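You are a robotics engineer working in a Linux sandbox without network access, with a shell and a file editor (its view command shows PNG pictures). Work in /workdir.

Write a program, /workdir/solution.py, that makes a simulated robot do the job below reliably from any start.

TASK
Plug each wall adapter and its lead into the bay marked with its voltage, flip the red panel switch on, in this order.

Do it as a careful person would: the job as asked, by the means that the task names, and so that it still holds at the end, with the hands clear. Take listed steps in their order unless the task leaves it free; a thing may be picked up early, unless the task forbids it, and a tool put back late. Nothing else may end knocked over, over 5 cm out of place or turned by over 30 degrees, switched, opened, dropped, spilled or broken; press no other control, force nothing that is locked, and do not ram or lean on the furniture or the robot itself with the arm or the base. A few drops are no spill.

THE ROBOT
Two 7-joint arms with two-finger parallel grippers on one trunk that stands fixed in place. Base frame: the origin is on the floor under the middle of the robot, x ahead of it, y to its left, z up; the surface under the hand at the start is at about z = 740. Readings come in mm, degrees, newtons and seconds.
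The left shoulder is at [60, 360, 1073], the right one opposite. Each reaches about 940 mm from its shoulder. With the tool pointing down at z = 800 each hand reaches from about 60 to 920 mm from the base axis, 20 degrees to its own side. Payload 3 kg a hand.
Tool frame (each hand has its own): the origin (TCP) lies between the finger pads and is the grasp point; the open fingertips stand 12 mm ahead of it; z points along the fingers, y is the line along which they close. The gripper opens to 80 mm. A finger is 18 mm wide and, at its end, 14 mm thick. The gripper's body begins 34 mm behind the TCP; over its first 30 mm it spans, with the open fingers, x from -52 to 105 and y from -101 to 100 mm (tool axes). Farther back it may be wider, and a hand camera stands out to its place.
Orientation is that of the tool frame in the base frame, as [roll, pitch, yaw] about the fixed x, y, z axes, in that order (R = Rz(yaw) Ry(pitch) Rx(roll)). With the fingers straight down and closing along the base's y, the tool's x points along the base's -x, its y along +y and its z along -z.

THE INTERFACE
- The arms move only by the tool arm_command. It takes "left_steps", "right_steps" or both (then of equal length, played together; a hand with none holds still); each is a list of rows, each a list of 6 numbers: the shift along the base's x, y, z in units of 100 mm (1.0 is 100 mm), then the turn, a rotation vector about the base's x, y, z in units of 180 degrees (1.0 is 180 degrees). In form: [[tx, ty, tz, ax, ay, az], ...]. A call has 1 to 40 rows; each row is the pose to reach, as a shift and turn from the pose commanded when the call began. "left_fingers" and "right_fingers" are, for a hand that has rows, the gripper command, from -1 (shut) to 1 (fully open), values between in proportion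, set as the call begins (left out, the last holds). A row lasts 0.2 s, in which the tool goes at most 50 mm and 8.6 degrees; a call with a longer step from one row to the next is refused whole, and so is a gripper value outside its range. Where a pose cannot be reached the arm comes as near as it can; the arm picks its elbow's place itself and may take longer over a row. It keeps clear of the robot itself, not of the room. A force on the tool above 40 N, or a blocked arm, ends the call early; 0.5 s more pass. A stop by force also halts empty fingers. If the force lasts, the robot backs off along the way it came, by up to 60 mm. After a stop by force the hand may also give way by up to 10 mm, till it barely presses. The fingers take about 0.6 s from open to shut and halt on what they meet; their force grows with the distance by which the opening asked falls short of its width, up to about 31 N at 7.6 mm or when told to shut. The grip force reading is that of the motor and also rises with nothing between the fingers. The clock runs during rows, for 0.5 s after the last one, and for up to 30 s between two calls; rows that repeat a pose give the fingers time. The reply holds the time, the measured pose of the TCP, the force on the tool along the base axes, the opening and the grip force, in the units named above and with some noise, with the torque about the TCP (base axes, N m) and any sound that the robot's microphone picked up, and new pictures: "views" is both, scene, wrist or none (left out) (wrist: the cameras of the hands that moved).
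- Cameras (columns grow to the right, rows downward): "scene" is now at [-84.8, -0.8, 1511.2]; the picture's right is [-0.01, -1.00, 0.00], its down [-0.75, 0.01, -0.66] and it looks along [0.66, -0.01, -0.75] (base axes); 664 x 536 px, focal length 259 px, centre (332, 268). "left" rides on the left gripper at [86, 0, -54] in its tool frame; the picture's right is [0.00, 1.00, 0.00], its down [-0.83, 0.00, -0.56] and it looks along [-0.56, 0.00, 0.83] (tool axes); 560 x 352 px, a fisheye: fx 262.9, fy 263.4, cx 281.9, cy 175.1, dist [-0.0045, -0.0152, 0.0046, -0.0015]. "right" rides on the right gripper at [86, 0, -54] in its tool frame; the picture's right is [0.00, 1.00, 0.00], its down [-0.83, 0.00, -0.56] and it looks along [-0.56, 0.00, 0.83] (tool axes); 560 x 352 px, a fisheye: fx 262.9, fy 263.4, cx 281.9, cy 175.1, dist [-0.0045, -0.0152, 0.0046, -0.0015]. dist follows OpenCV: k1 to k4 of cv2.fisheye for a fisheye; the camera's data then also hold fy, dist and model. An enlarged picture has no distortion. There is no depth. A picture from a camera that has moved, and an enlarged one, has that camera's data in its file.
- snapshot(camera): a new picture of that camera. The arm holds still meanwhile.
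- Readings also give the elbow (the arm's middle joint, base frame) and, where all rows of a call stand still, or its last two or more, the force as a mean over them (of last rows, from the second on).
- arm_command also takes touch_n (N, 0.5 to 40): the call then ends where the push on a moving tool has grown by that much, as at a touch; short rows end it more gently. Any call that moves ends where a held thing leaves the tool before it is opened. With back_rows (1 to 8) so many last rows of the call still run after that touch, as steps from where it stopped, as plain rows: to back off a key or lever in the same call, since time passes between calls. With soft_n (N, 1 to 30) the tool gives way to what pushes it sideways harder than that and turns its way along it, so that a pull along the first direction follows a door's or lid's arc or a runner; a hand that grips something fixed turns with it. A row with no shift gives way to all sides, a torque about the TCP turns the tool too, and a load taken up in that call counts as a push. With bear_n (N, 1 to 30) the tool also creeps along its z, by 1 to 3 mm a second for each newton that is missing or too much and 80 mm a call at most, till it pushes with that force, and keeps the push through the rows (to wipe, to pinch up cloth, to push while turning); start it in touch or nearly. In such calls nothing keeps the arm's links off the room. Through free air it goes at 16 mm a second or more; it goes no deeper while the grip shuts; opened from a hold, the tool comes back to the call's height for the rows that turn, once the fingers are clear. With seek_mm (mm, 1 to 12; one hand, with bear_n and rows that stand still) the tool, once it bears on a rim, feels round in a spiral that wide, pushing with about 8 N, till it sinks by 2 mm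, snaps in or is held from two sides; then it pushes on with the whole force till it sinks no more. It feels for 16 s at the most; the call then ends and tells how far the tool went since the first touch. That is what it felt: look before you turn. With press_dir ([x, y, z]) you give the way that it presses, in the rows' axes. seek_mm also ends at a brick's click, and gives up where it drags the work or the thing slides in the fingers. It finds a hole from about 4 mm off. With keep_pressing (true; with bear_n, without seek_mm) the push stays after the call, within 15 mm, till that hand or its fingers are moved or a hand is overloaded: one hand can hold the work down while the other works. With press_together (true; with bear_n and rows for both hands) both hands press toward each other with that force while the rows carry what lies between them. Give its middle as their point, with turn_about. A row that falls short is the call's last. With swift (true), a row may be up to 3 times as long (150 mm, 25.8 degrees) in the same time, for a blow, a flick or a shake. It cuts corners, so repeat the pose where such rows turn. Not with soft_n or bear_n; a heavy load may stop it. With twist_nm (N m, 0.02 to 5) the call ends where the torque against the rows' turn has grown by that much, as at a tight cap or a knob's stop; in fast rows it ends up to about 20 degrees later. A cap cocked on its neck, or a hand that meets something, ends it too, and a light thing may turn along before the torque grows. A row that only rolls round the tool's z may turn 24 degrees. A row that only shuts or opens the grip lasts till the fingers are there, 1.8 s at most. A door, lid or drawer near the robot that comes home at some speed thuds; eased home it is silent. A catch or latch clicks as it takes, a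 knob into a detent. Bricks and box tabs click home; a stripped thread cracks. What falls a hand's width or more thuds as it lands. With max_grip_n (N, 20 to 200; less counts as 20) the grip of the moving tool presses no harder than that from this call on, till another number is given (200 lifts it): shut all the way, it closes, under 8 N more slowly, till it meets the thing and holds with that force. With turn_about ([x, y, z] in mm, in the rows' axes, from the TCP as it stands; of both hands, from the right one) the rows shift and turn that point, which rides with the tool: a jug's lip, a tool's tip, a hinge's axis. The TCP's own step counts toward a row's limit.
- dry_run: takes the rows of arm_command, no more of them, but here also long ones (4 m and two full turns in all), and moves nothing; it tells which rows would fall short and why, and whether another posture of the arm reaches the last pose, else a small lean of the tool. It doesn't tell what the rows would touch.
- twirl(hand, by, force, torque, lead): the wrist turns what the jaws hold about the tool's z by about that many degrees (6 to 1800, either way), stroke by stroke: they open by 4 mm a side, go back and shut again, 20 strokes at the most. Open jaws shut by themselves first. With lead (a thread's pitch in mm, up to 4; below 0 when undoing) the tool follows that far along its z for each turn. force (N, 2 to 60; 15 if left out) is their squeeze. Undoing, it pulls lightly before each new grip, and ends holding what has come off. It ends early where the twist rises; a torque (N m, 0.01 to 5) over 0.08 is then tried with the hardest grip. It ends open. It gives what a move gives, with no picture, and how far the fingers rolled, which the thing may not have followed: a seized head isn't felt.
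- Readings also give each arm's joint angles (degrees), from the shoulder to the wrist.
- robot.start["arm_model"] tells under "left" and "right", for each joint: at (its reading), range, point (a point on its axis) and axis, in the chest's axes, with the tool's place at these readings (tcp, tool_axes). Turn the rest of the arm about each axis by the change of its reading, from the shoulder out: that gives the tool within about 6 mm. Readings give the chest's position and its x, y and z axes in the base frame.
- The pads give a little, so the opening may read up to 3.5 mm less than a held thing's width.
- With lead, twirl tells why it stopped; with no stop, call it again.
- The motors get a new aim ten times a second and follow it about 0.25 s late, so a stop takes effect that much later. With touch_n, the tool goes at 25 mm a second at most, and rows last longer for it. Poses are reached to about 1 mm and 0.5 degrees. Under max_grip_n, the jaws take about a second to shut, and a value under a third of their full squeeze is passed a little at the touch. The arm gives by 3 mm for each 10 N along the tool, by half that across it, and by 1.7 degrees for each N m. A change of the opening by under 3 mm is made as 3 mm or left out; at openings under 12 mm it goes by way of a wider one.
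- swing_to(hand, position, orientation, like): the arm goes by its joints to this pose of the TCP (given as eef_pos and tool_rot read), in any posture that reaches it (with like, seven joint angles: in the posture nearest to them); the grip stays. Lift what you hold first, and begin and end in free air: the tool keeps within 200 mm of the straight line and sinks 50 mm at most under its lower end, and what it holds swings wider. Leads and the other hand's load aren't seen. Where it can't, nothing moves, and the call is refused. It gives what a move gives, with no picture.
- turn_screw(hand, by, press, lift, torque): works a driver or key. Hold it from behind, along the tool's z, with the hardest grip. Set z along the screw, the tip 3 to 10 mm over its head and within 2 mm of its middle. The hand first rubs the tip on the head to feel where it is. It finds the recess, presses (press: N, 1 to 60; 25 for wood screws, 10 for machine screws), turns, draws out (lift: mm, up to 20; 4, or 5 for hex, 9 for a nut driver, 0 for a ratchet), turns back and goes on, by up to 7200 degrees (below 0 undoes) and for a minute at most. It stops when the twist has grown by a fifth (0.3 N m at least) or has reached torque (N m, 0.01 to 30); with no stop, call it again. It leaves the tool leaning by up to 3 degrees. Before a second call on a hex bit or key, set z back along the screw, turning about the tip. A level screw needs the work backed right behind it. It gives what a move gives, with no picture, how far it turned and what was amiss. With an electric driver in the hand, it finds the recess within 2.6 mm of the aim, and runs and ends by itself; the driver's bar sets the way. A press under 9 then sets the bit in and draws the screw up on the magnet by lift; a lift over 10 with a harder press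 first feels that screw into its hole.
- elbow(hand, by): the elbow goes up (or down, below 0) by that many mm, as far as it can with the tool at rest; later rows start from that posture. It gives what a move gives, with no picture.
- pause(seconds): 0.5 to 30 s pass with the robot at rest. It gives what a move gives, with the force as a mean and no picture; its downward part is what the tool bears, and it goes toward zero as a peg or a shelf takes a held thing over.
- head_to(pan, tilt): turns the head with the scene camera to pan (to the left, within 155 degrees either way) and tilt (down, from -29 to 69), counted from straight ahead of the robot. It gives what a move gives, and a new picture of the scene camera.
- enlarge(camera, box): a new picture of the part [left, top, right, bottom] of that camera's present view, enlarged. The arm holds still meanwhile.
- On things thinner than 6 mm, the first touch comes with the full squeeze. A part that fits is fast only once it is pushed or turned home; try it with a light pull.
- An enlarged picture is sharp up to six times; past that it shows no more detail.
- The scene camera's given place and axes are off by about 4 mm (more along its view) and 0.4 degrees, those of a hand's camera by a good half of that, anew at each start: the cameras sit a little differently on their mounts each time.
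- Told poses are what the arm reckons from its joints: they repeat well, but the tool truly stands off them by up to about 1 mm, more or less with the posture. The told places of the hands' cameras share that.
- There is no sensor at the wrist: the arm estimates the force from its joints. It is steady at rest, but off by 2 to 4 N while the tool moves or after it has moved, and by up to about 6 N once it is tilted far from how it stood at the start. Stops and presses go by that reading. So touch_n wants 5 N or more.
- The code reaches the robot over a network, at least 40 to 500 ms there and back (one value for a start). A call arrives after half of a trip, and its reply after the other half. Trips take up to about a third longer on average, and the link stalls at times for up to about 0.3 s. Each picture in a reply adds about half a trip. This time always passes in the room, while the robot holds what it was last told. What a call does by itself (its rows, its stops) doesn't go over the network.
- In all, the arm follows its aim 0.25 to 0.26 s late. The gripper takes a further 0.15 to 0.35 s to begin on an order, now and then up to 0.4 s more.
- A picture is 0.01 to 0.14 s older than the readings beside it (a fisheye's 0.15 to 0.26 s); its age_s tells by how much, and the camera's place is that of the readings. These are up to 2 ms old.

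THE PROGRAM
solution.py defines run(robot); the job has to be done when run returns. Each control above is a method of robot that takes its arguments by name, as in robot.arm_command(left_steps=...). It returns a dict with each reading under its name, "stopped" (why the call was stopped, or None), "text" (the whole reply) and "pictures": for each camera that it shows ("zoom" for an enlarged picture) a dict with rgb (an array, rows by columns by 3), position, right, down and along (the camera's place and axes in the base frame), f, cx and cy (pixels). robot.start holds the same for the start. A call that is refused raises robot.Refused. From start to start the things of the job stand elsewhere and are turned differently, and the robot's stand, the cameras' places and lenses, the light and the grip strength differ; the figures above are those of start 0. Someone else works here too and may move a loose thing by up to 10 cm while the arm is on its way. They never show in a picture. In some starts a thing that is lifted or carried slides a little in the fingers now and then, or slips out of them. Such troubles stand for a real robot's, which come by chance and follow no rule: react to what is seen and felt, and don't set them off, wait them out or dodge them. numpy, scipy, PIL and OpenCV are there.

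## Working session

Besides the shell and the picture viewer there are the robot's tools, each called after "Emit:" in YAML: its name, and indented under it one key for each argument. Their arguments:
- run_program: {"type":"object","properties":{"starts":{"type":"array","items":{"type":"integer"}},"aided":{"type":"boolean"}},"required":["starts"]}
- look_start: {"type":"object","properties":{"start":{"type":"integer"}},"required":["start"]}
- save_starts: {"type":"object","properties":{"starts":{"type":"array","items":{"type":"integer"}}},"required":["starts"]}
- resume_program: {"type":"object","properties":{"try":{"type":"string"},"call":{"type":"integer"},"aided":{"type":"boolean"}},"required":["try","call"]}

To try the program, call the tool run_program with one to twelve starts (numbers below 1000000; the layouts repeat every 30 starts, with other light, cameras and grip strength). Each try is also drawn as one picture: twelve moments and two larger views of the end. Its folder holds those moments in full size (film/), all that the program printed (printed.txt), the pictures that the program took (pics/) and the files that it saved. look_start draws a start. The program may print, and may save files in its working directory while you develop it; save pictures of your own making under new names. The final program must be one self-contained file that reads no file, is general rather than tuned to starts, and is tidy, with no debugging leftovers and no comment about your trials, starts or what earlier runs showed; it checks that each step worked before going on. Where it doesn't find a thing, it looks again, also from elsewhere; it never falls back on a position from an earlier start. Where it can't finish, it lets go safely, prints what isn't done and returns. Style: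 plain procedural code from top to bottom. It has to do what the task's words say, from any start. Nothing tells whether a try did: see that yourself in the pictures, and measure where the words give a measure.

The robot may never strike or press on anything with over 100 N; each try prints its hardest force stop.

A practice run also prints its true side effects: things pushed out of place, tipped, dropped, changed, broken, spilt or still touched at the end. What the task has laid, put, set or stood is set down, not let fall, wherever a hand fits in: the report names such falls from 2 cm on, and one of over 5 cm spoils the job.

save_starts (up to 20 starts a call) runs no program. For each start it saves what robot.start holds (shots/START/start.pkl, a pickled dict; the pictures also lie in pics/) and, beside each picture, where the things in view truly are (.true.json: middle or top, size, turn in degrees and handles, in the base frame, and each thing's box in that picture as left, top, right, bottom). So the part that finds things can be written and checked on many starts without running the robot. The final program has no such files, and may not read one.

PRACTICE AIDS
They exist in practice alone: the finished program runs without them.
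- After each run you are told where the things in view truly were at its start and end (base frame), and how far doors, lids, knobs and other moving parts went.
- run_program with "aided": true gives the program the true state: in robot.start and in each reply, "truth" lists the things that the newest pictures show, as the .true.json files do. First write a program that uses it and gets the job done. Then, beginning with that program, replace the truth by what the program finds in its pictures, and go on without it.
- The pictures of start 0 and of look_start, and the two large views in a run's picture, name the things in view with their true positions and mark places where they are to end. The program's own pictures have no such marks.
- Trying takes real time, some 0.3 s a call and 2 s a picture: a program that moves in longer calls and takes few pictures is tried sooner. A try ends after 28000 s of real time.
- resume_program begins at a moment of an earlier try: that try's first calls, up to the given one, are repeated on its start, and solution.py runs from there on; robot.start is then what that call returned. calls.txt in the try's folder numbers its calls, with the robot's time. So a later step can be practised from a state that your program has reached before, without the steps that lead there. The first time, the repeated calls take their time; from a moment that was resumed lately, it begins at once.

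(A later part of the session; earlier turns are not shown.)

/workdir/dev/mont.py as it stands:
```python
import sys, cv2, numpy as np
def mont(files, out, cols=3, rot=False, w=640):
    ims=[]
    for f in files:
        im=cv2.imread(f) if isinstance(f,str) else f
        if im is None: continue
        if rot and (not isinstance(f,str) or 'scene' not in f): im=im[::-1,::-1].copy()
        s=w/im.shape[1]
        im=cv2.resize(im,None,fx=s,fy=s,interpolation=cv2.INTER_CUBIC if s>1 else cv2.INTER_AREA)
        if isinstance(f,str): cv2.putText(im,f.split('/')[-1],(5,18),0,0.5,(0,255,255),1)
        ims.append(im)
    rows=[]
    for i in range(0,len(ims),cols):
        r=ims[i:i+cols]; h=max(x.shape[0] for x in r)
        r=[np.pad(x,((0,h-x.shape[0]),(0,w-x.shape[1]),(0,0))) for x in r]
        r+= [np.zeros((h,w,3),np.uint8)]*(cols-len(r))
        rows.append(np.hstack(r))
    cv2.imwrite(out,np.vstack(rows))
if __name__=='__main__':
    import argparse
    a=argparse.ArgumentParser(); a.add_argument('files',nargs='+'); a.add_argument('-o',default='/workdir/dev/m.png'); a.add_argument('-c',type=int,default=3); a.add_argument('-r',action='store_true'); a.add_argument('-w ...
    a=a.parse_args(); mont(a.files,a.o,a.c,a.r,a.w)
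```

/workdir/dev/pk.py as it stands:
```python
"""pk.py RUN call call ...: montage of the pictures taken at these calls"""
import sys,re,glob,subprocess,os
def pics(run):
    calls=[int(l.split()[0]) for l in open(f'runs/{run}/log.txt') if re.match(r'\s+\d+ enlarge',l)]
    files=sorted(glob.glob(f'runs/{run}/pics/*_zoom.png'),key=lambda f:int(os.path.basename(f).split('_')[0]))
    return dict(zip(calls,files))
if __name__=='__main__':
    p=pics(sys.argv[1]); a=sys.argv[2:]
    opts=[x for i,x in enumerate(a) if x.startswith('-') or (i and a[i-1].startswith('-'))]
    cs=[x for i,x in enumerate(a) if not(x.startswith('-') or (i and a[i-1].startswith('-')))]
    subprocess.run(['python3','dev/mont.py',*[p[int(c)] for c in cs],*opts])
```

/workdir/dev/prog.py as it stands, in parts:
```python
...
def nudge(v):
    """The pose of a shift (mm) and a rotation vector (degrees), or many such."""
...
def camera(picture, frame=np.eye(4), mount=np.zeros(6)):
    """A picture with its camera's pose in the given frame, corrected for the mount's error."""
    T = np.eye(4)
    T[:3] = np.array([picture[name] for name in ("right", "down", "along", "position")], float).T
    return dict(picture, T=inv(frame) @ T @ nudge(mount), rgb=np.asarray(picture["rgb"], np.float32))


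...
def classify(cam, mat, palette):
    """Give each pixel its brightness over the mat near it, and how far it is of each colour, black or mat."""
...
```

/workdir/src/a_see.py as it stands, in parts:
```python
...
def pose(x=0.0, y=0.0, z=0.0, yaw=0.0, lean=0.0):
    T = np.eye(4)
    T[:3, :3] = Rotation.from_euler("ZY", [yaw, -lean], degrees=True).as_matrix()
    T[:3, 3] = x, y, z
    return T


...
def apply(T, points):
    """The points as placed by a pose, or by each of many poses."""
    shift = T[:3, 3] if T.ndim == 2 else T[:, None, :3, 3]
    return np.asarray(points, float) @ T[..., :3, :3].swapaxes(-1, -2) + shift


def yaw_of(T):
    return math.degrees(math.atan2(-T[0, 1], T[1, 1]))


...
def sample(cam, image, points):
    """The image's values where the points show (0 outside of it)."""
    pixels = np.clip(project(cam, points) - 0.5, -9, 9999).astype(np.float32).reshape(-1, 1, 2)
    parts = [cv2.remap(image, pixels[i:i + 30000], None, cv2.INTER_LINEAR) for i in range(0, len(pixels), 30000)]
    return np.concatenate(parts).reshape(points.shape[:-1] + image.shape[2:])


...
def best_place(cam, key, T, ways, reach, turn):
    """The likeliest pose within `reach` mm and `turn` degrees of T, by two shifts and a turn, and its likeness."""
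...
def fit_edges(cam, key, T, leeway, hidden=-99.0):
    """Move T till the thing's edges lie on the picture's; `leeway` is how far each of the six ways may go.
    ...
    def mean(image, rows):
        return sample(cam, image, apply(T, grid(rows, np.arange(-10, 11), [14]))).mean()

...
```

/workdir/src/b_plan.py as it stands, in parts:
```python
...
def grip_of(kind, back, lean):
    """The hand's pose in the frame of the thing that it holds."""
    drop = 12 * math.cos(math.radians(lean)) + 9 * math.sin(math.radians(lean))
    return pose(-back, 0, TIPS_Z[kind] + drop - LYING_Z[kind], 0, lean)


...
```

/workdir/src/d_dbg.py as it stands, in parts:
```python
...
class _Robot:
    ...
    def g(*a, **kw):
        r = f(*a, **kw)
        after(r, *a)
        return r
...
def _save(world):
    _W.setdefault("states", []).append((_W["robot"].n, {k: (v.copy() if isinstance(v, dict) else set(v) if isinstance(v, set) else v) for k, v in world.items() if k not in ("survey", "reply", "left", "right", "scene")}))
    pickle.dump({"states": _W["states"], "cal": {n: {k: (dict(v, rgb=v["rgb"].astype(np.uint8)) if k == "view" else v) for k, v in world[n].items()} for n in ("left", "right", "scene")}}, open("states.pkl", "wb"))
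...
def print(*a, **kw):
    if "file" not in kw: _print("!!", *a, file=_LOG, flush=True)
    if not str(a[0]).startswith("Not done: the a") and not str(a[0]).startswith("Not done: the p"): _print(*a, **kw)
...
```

```bash
cd /workdir && sed -i 's/if k not in ("survey", "reply", "left", "right", "scene")/if k not in ("survey", "reply", "left", "right", "scene", "gripped")/' src/d_dbg.py && python3 dev/lg.py 011_start39 202 240 | cut -c1-200; python3 dev/lg.py 011_start39 297 314 | cut -c1-200
```

```text
SV@202 P5*(-10 0 -0)
JOB (P9 (False,)) for 9
203 t356 swi l (-154.3 593.9 934.9 y3.4 l25.2 r0.3) F [2.4 1.6 -0.9] w 17.8
204 t358 arm l (-154.1 593.1 817.5 y3.7 l24.7 r-0.4) F [2.1 1.7 0.1] w 17.8 {f} off [ 0.1 -0.4 -0.3] 0.5
205 enlarge
206 t359 arm l (-154.3 592.9 790.7 y3.1 l24.7 r-0.3) F [1.1 1.1 -0.2] w 17.8 off [ 0. -0.6 0.9] 0.4
207 t362 arm l (-153.7 593.4 757.4 y3.1 l24.8 r-0.3) F [3.8 1.8 4.2] w 17.8 {touch_n: 9} off [ 0.6 -0.1 1.6] 0.4
208 t363 arm l (-153.6 593.8 758.6 y3.1 l25.1 r-0.2) F [0.8 3.4 6.0] w 10.0 {f}
209 enlarge
!! plug for bay 4: it doesnt show between the fingers
210 t366 arm l (-153.4 593.3 760.8 y3.0 l25.2 r-0.2) F [1.0 1.9 -0.4] w 17.8 {f}
211 t368 arm l (-154.1 593.1 934.9 y3.0 l25.2 r-0.2) F [0.5 0.9 -0.4] w 17.8 off [-0.7 -0.2 -0.1] 0.0
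212 t370 swi l (-74.3 637.8 1040.4 y0.0 l15.0 r-0.1) F [0.4 0.4 -2.9] w 17.8
SV@214
JOB (P9 (False,)) for 9
215 t374 swi l (-155.4 592.6 935.1 y2.5 l25.1 r0.2) F [2.5 2.1 -0.4] w 17.8
216 t376 arm l (-154.0 592.4 818.0 y2.6 l25.0 r-0.1) F [0.0 1.7 -0.6] w 17.8 {f} off [ 0.5 -0.1 0.2] 0.1
217 enlarge
218 t377 arm l (-155.1 593.1 790.0 y2.7 l24.9 r-0.1) F [1.5 1.1 -0.7] w 17.8 off [ 0.4 -0. 0.2] 0.2
219 t380 arm l (-154.2 592.9 757.3 y2.6 l25.0 r-0.0) F [1.3 1.5 5.6] w 17.8 {touch_n: 9} off [ 1.3 -0.2 1.5] 0.2
220 t381 arm l (-154.2 592.9 757.4 y2.6 l25.0 r-0.0) F [1.3 1.4 4.8] w 17.8 {touch_n: 9} off [ 1.3 -0.2 1.6] 0.2
221 t382 arm l (-154.1 592.9 758.6 y2.6 l25.3 r-0.0) F [0.9 1.7 8.0] w 9.6 {f}
222 enlarge
!! plug for bay 4: it doesnt show between the fingers
223 t385 arm l (-154.0 592.8 760.0 y2.6 l25.3 r-0.0) F [0.1 0.9 -0.8] w 17.4 {f}
224 t387 arm l (-153.0 592.5 935.5 y2.6 l25.3 r-0.0) F [0.9 2.2 -2.2] w 17.4 off [ 1. -0.4 0.5] 0.0
225 t389 swi l (-74.9 636.6 1040.2 y-0.1 l15.0 r0.0) F [0.0 -0.4 -1.6] w 17.4
SV@227
JOB (P9 (False,)) for 9
228 t393 swi l (-157.6 592.0 935.0 y2.3 l25.3 r0.2) F [1.8 1.9 0.7] w 17.4
229 t394 arm l (-157.3 591.0 818.2 y2.4 l24.7 r-0.2) F [0.8 2.1 -0.8] w 17.4 {f} off [ 0.3 -0.5 0.4] 0.4
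230 enlarge
231 t396 arm l (-150.9 592.0 789.3 y1.4 l24.8 r-0.1) F [1.1 1.7 -0.9] w 17.4 off [ 0.5 -0. -0.5] 0.2
232 t398 arm l (-151.2 591.8 757.3 y1.3 l24.8 r-0.0) F [0.6 2.2 2.2] w 17.8 {touch_n: 9} off [ 0.2 -0.2 1.5] 0.2
233 t400 arm l (-150.8 592.3 759.1 y1.3 l25.1 r0.1) F [1.2 3.7 6.7] w 9.6 {f}
234 enlarge
TAKEN P9 (-151.4 592.8 745.6 y1.3 l-0.0 r0.0) grip (0.8 -1.6 14.0 y-0.0 l25.1 r0.0) was (-148.4 592.1 745.6 y1.4 l-0.0 r0.0) true [-149.8  592.2  747. ] yaw -91.0 tilt 84
SPOT (-150.0 395.0 745.6 y0.0 l-0.0 r0.0)
235 t404 arm l (-148.6 392.9 796.1 y0.1 l24.7 r-0.1) F [0.9 1.6 -0.9] w 9.6 off [ 0.6 -0.5 0. ] 0.4
236 t406 arm l (-148.3 392.6 761.0 y0.3 l24.3 r-0.2) F [0.3 1.8 1.3] w 9.6 {touch_n: 9} off [ 0.3 -0.3 0.6] 0.4
237 t408 arm l (-148.3 392.6 760.8 y0.3 l24.3 r-0.2) F [0.5 1.6 1.0] w 18.1 {f}
238 t410 arm l (-148.7 392.8 935.0 y0.3 l23.9 r-0.4) F [0.6 1.2 -1.9] w 18.1 off [-0.4 0.2 0. ] 0.4
239 t411 swi l (-75.2 637.4 1040.3 y0.1 l15.1 r-0.0) F [0.9 -0.2 -1.4] w 18.1
SV@297 A9*(-30 0 -0) P9(-213 436 -8)
JOB (P9 (True,)) for 9
298 t511 swi l (-218.7 436.8 935.0 y-8.0 l25.0 r-0.1) F [1.6 3.0 -1.7] w 52.9
299 t512 arm l (-218.2 438.2 818.0 y-8.5 l24.9 r-0.1) F [2.4 1.4 -1.3] w 17.8 {f} off [0.3 1.1 0.2] 0.3
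300 enlarge
301 t514 arm l (-218.9 438.4 789.7 y-10.0 l24.9 r-0.1) F [1.7 1.2 0.0] w 17.8 off [ 0.2 0.4 -0.1] 0.1
302 t517 arm l (-218.4 438.1 756.4 y-10.0 l24.8 r-0.1) F [0.6 1.0 0.8] w 17.8 {touch_n: 9} off [0.7 0.1 0.6] 0.2
303 t518 arm l (-218.4 438.1 756.4 y-9.9 l24.8 r-0.1) F [0.8 0.8 0.7] w 9.6 {f}
304 enlarge
TAKEN P9 (-213.9 437.7 745.6 y-10.0 l-0.0 r0.0) grip (-4.4 -0.9 11.1 y0.0 l24.8 r-0.1) was (-213.7 437.1 745.6 y-10.0 l-0.0 r0.0) true [-214.7  437.1  745. ] yaw -99.0 tilt 90
305 t521 arm l (-76.6 397.2 793.5 y-0.3 l24.7 r0.1) F [-0.3 2.2 0.1] w 9.6 off [0.3 1. 0.1] 0.3
306 enlarge
!! plug for bay 4: it doesnt show between the fingers
307 t523 arm l (-76.1 397.8 793.5 y-0.3 l24.7 r-0.0) F [-0.1 2.7 0.7] w 9.6 {touch_n: 35} off [0.5 0.6 0. ] 0.1
SPOT (-150.0 395.0 745.6 y0.0 l-0.0 r0.0)
308 t525 arm l (-153.9 394.5 794.2 y-0.3 l24.7 r0.1) F [3.3 -0.6 -0.2] w 9.6 off [0.5 0.4 0.7] 0.3
309 t528 arm l (-153.2 395.4 758.7 y-0.3 l24.7 r0.1) F [2.0 2.2 2.6] w 9.6 {touch_n: 9} off [0.7 0.8 1.2] 0.0
310 t530 arm l (-153.2 395.5 757.7 y-0.3 l24.7 r0.1) F [1.2 1.4 0.7] w 17.8 {f}
311 t531 arm l (-153.2 396.2 935.2 y-0.3 l24.7 r0.1) F [0.2 1.4 -1.8] w 17.8 off [-0. 0.7 0.2] 0.0
312 t533 swi l (-75.4 638.1 1040.9 y0.0 l15.1 r0.1) F [1.2 1.6 -1.5] w 17.8
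SV@314 P9(-148 394 -1)
JOB (P9 (True,)) for 9
```

```bash
cd /workdir && python3 dev/pk.py 011_start39 205 209 222 234 300 304 306 -c 4 -w 400
```

```text
(no output)
```

View /workdir/dev/m.png

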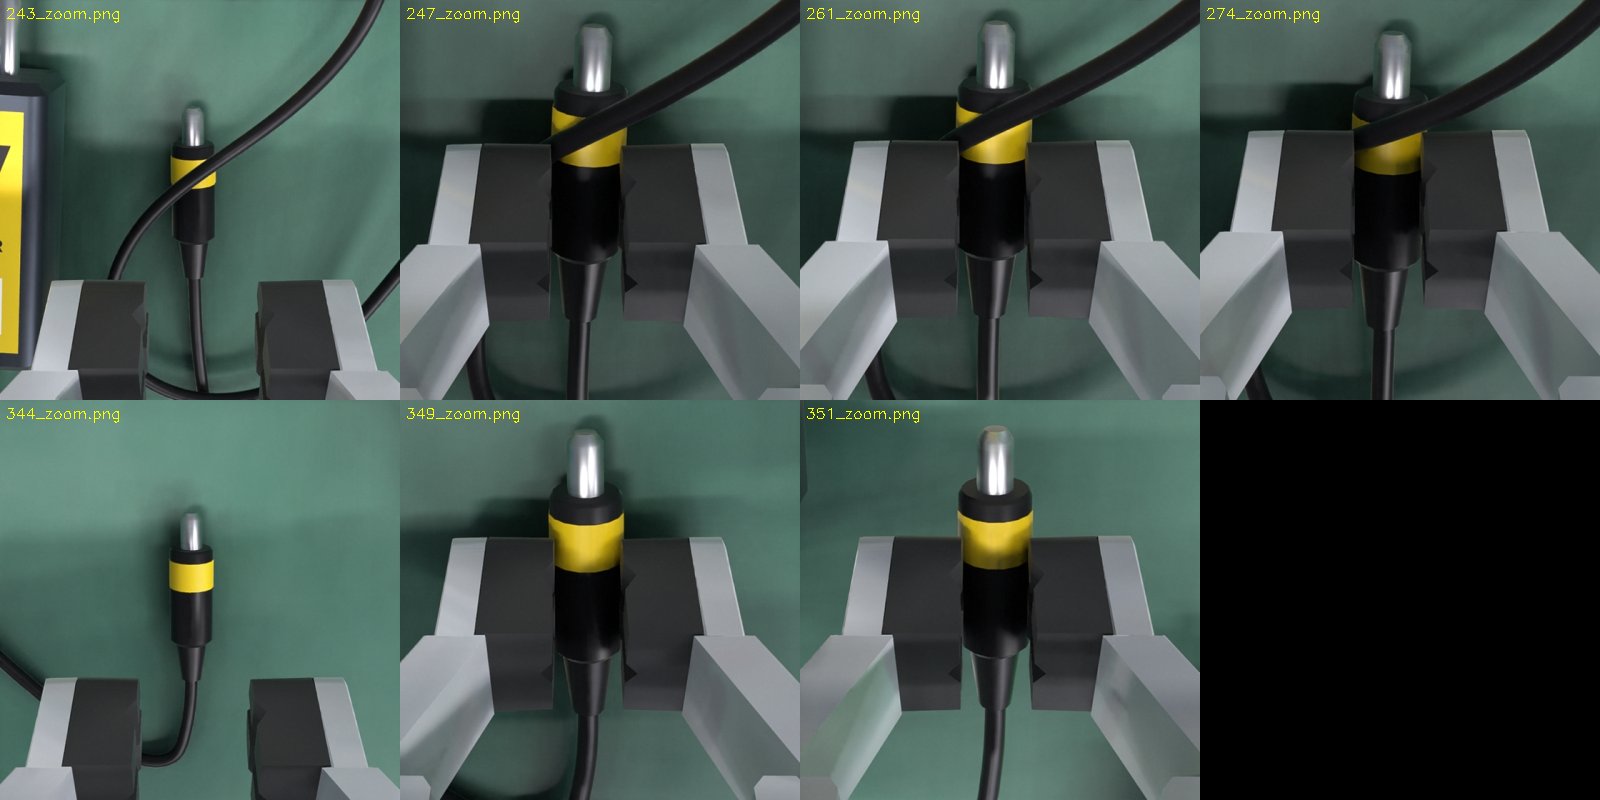

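```bash
cd /workdir && python3 dev/sv.py L 011_start39 22 165 183 202 241 297 369 011_start8 165 183 201 230 302 011_start5 205 224 242 280
```

```text
(no output)
```

View /workdir/dev/m.png

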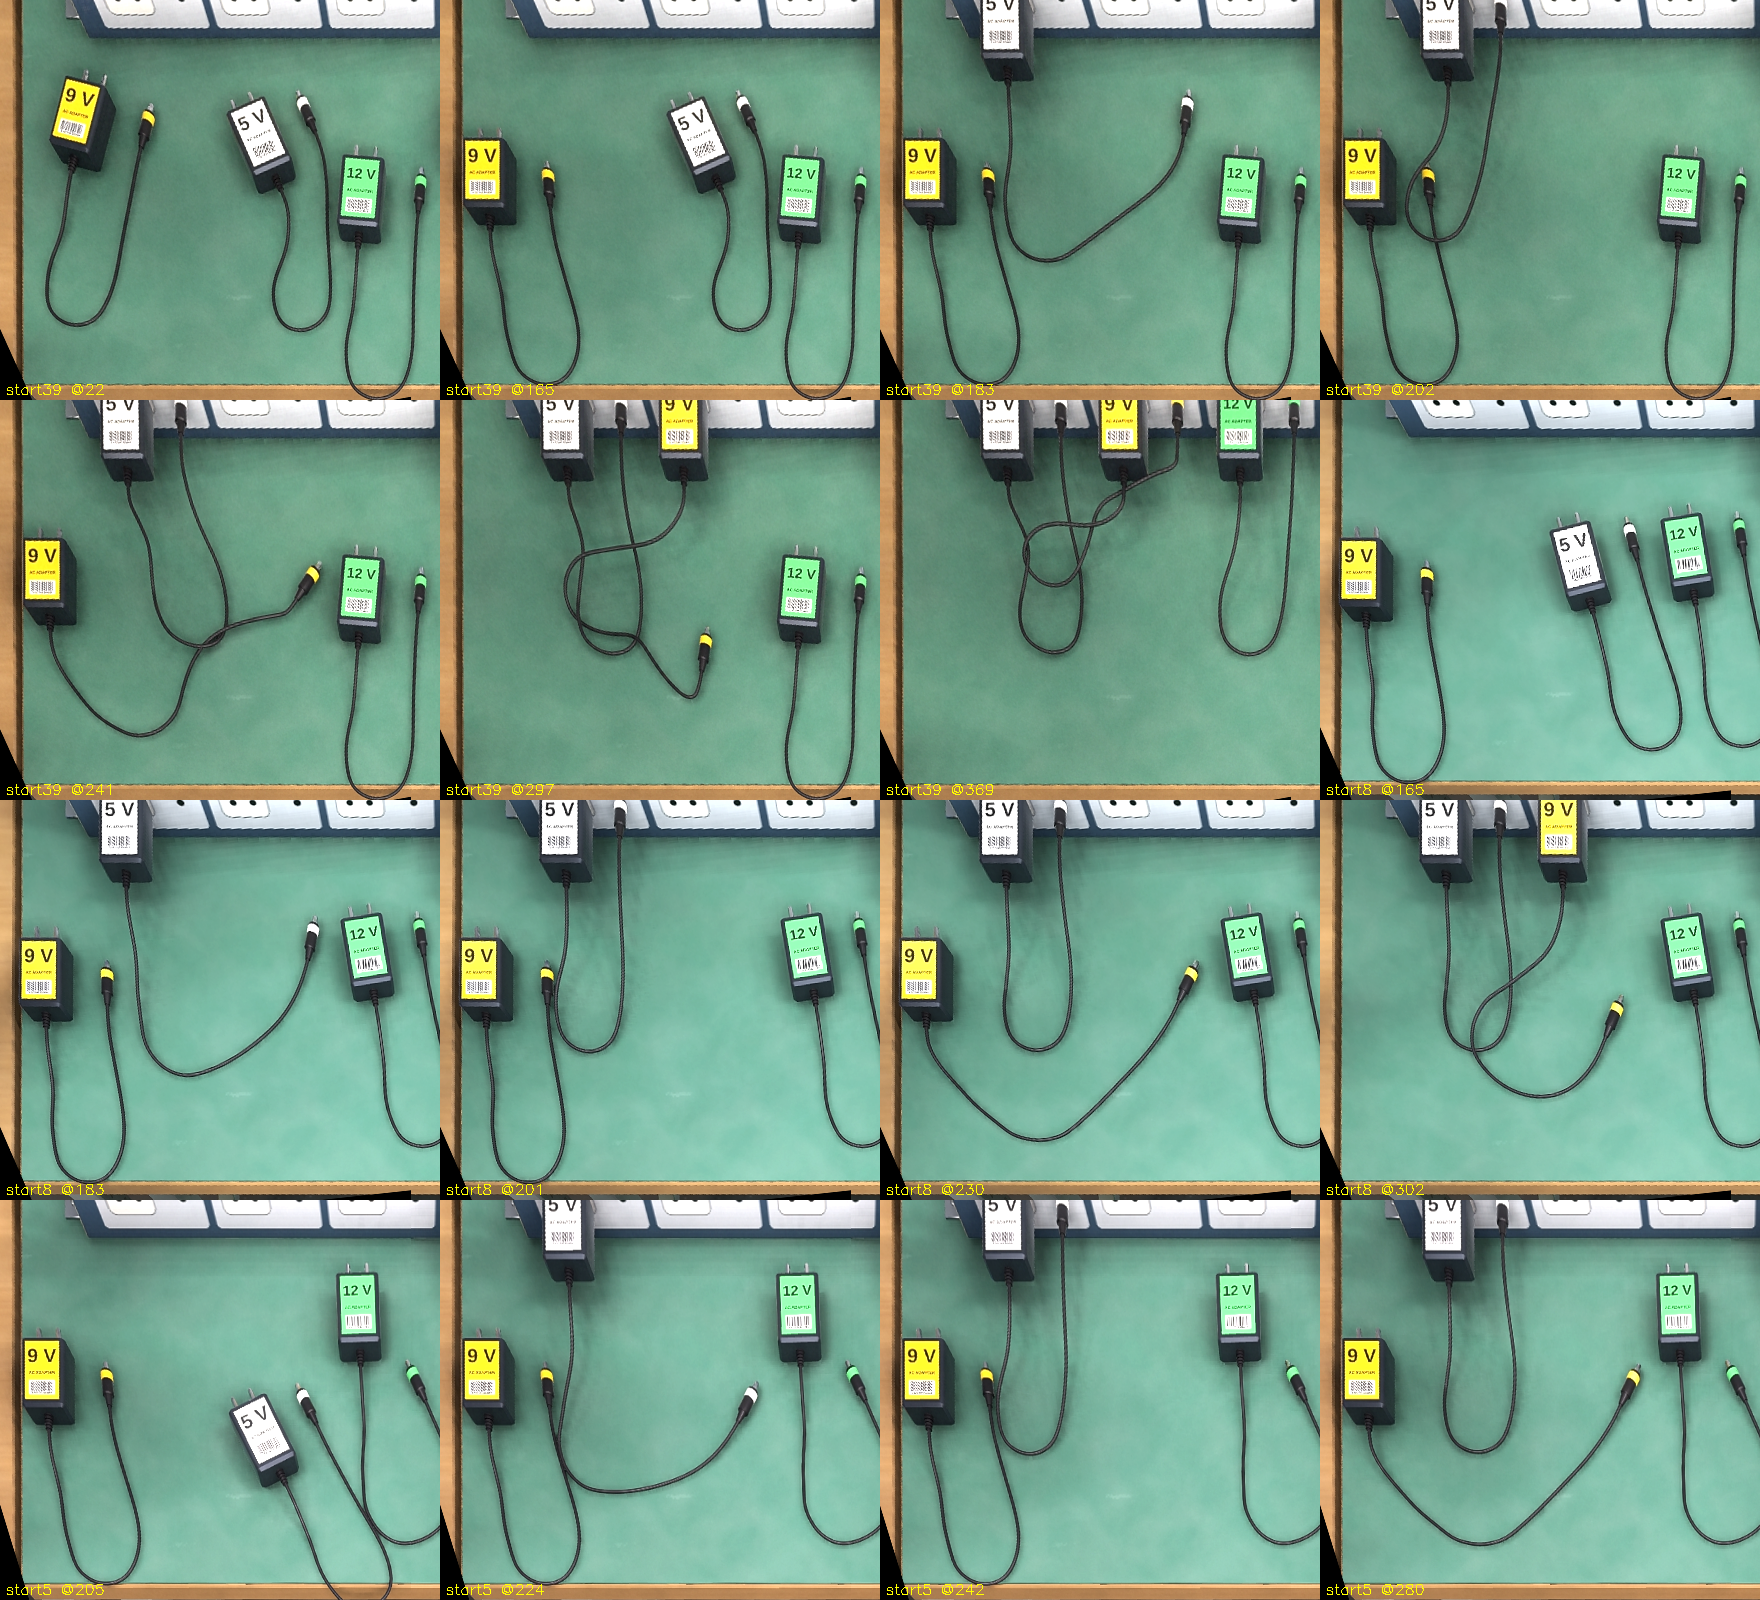

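```bash
cd /workdir && cat > dev/ld.py <<'E'
"""helpers: load a logged hand picture as the program saw it"""
import sys,pickle,json,re,cv2,numpy as np
sys.path.insert(0,'/workdir/dev')
from pk import pics
import prog as P
from numpy.linalg import inv
_c={}
def state(run):
    if run not in _c:
        st=pickle.load(open(f'/workdir/runs/{run}/states.pkl','rb'))
        for _,w in st['states']: w.pop('gripped',None)
        _c[run]=st
    return _c[run]
def load(f):
    j=json.load(open(f.replace('.png','.json'))); j['rgb']=cv2.imread(f)[...,::-1]; return j
def cam_at(run,call,name):
    st=state(run); eye=st['cal'][name]
    cam=P.camera(load(pics(run)[call]),eye['frame'],eye['mount'])
    cam['hand']=cam['T']@inv(eye['view']['T']@P.nudge(eye['mount']))
    return P.classify(cam,eye['mat'],st['states'][0][1]['palette'])
def world_at(run,call):
    return [w for n,w in state(run)['states'] if n<=call][-1]
E
python3 - <<'E'
import sys,pickle,glob,os
sys.path.insert(0,'dev')
for f in glob.glob('runs/01[01]*/states.pkl')+glob.glob('runs/009*/states.pkl'):
    try:
        st=pickle.load(open(f,'rb'))
    except Exception as e:
        print(f,'broken'); os.remove(f); continue
    for _,w in st['states']: w.pop('gripped',None)
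    pickle.dump(st,open(f,'wb'))
E
du -sh runs; for s in 8 5 1 2 40; do grep -n -B3 "doesn't show" runs/011_start$s/log.txt | grep enlarge | awk -v s=$s '{print s,$2}'; done
```

```text
runs/011_start13/states.pkl broken
runs/011_start1/states.pkl broken
runs/011_start2/states.pkl broken
1.6G	runs
8 210
5 249
5 261
1 221
2 236
40 153
40 338
```

```bash
cd /workdir && cat > dev/t20.py <<'E'
from ld import *
from mont import mont
ims=[]
for run,call,name,key in [('011_start8',210,'left',('plug',3)),('011_start5',249,'left',('plug',3)),('011_start5',261,'left',('plug',3)),('011_start40',153,'right',('plug',0)),('011_start40',338,'left',('plug',3)),('011_start39',306,'left',('plug',3))]:
    cam=cam_at(run,call,name)
    T=cam['hand']@inv(P.grip_of('plug',5.5,25))
    T=P.pose(*T[:3,3],P.yaw_of(T))
    sc,T2=P.best_place(cam,key,T,[0,1,5],8,0)
    T3=P.fit_edges(cam,key,T2,[3,3,0,0,0,0],(inv(T)@cam['hand'])[0,3]+11)
    def read(image,*parts): return P.sample(cam,image,P.apply(T2,np.concatenate(parts)))
    c,b=cam['classes'][key[1]],cam['classes'][P.BLACK]; g=P.grid
    print(run,call,round(float(sc),2),np.round((inv(T)@T2)[:3,3],1),T3 is not None,'band',read(c,g([3.5,5.5,7.5],[-3.5,0,3.5],[3])).round(1),'body',read(b,g([-2,-6,-10],[-3,0,3],[2]),g([-14,-17,-20],[0],[1])).mean().round(2),'fl',read(b,g(np.arange(-20,13,4),[-9,9],[0])).mean().round(2))
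    ims.append(cam['rgb'].astype(np.uint8)[...,::-1].copy()); ims.append((np.dstack([b,c,c])*255).astype(np.uint8))
mont(ims,'/workdir/dev/m.png',6,w=280)
E
python3 dev/t20.py
```

```text
011_start8 210 0.6 [-4.7 -0.   0. ] True band [1. 1. 1. 1. 1. 1. 1. 1. 1.] body 0.99 fl 0.65
011_start5 249 0.68 [-1.3  2.   0. ] True band [1.  1.  0.9 1.  1.  0.9 1.  1.  1. ] body 1.0 fl 0.5
011_start5 261 0.68 [-1.3  1.3  0. ] True band [1. 1. 1. 1. 1. 1. 1. 1. 1.] body 1.0 fl 0.52
011_start40 153 0.74 [-4.7  1.3  0. ] True band [1. 1. 1. 1. 1. 1. 1. 1. 1.] body 0.99 fl 0.42
011_start40 338 0.67 [-4.7  0.7  0. ] True band [1. 1. 1. 1. 1. 1. 1. 1. 1.] body 0.99 fl 0.55
011_start39 306 0.58 [ 0.7 -0.7  0. ] True band [1.  1.  1.  1.  1.  1.  1.  0.9 1. ] body 0.99 fl 0.67
```

View /workdir/dev/m.png

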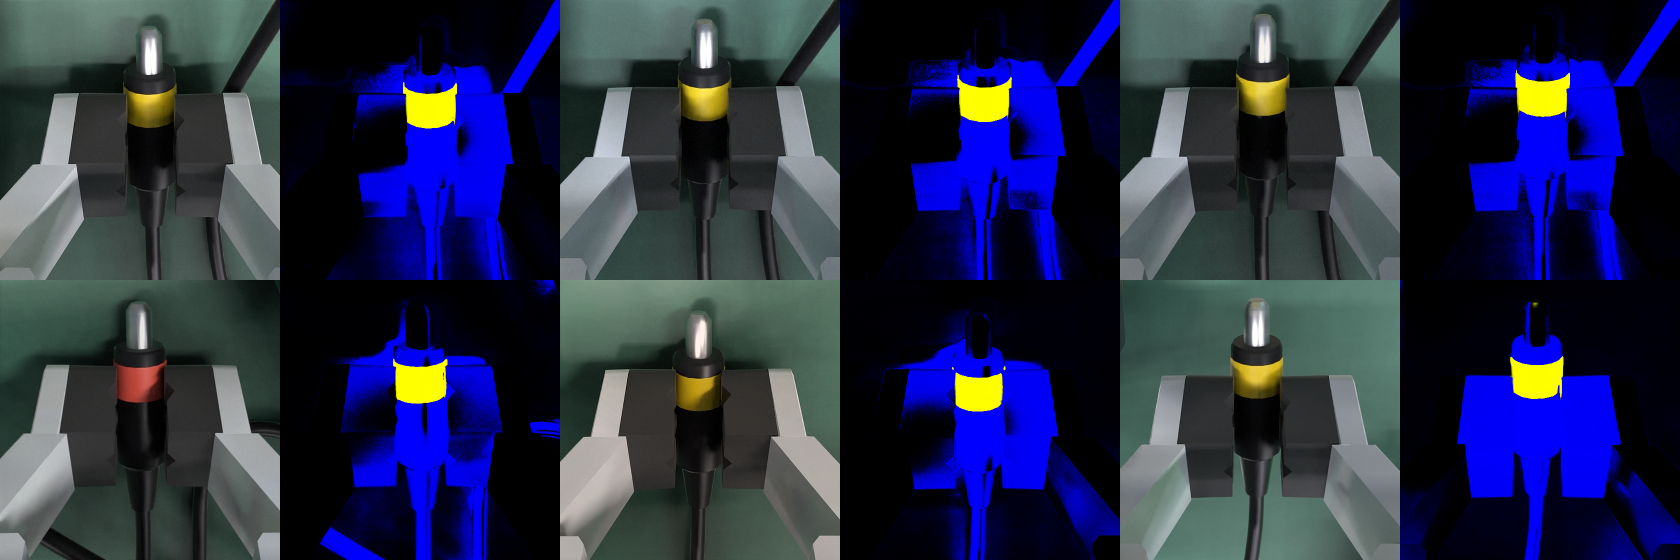

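```bash
cd /workdir && python3 dev/sv.py R 011_start40 22 50 64 128 146 176 194 212 011_start8 50 64 100 137 011_start39 64 82 101 137
```

```text
(no output)
```

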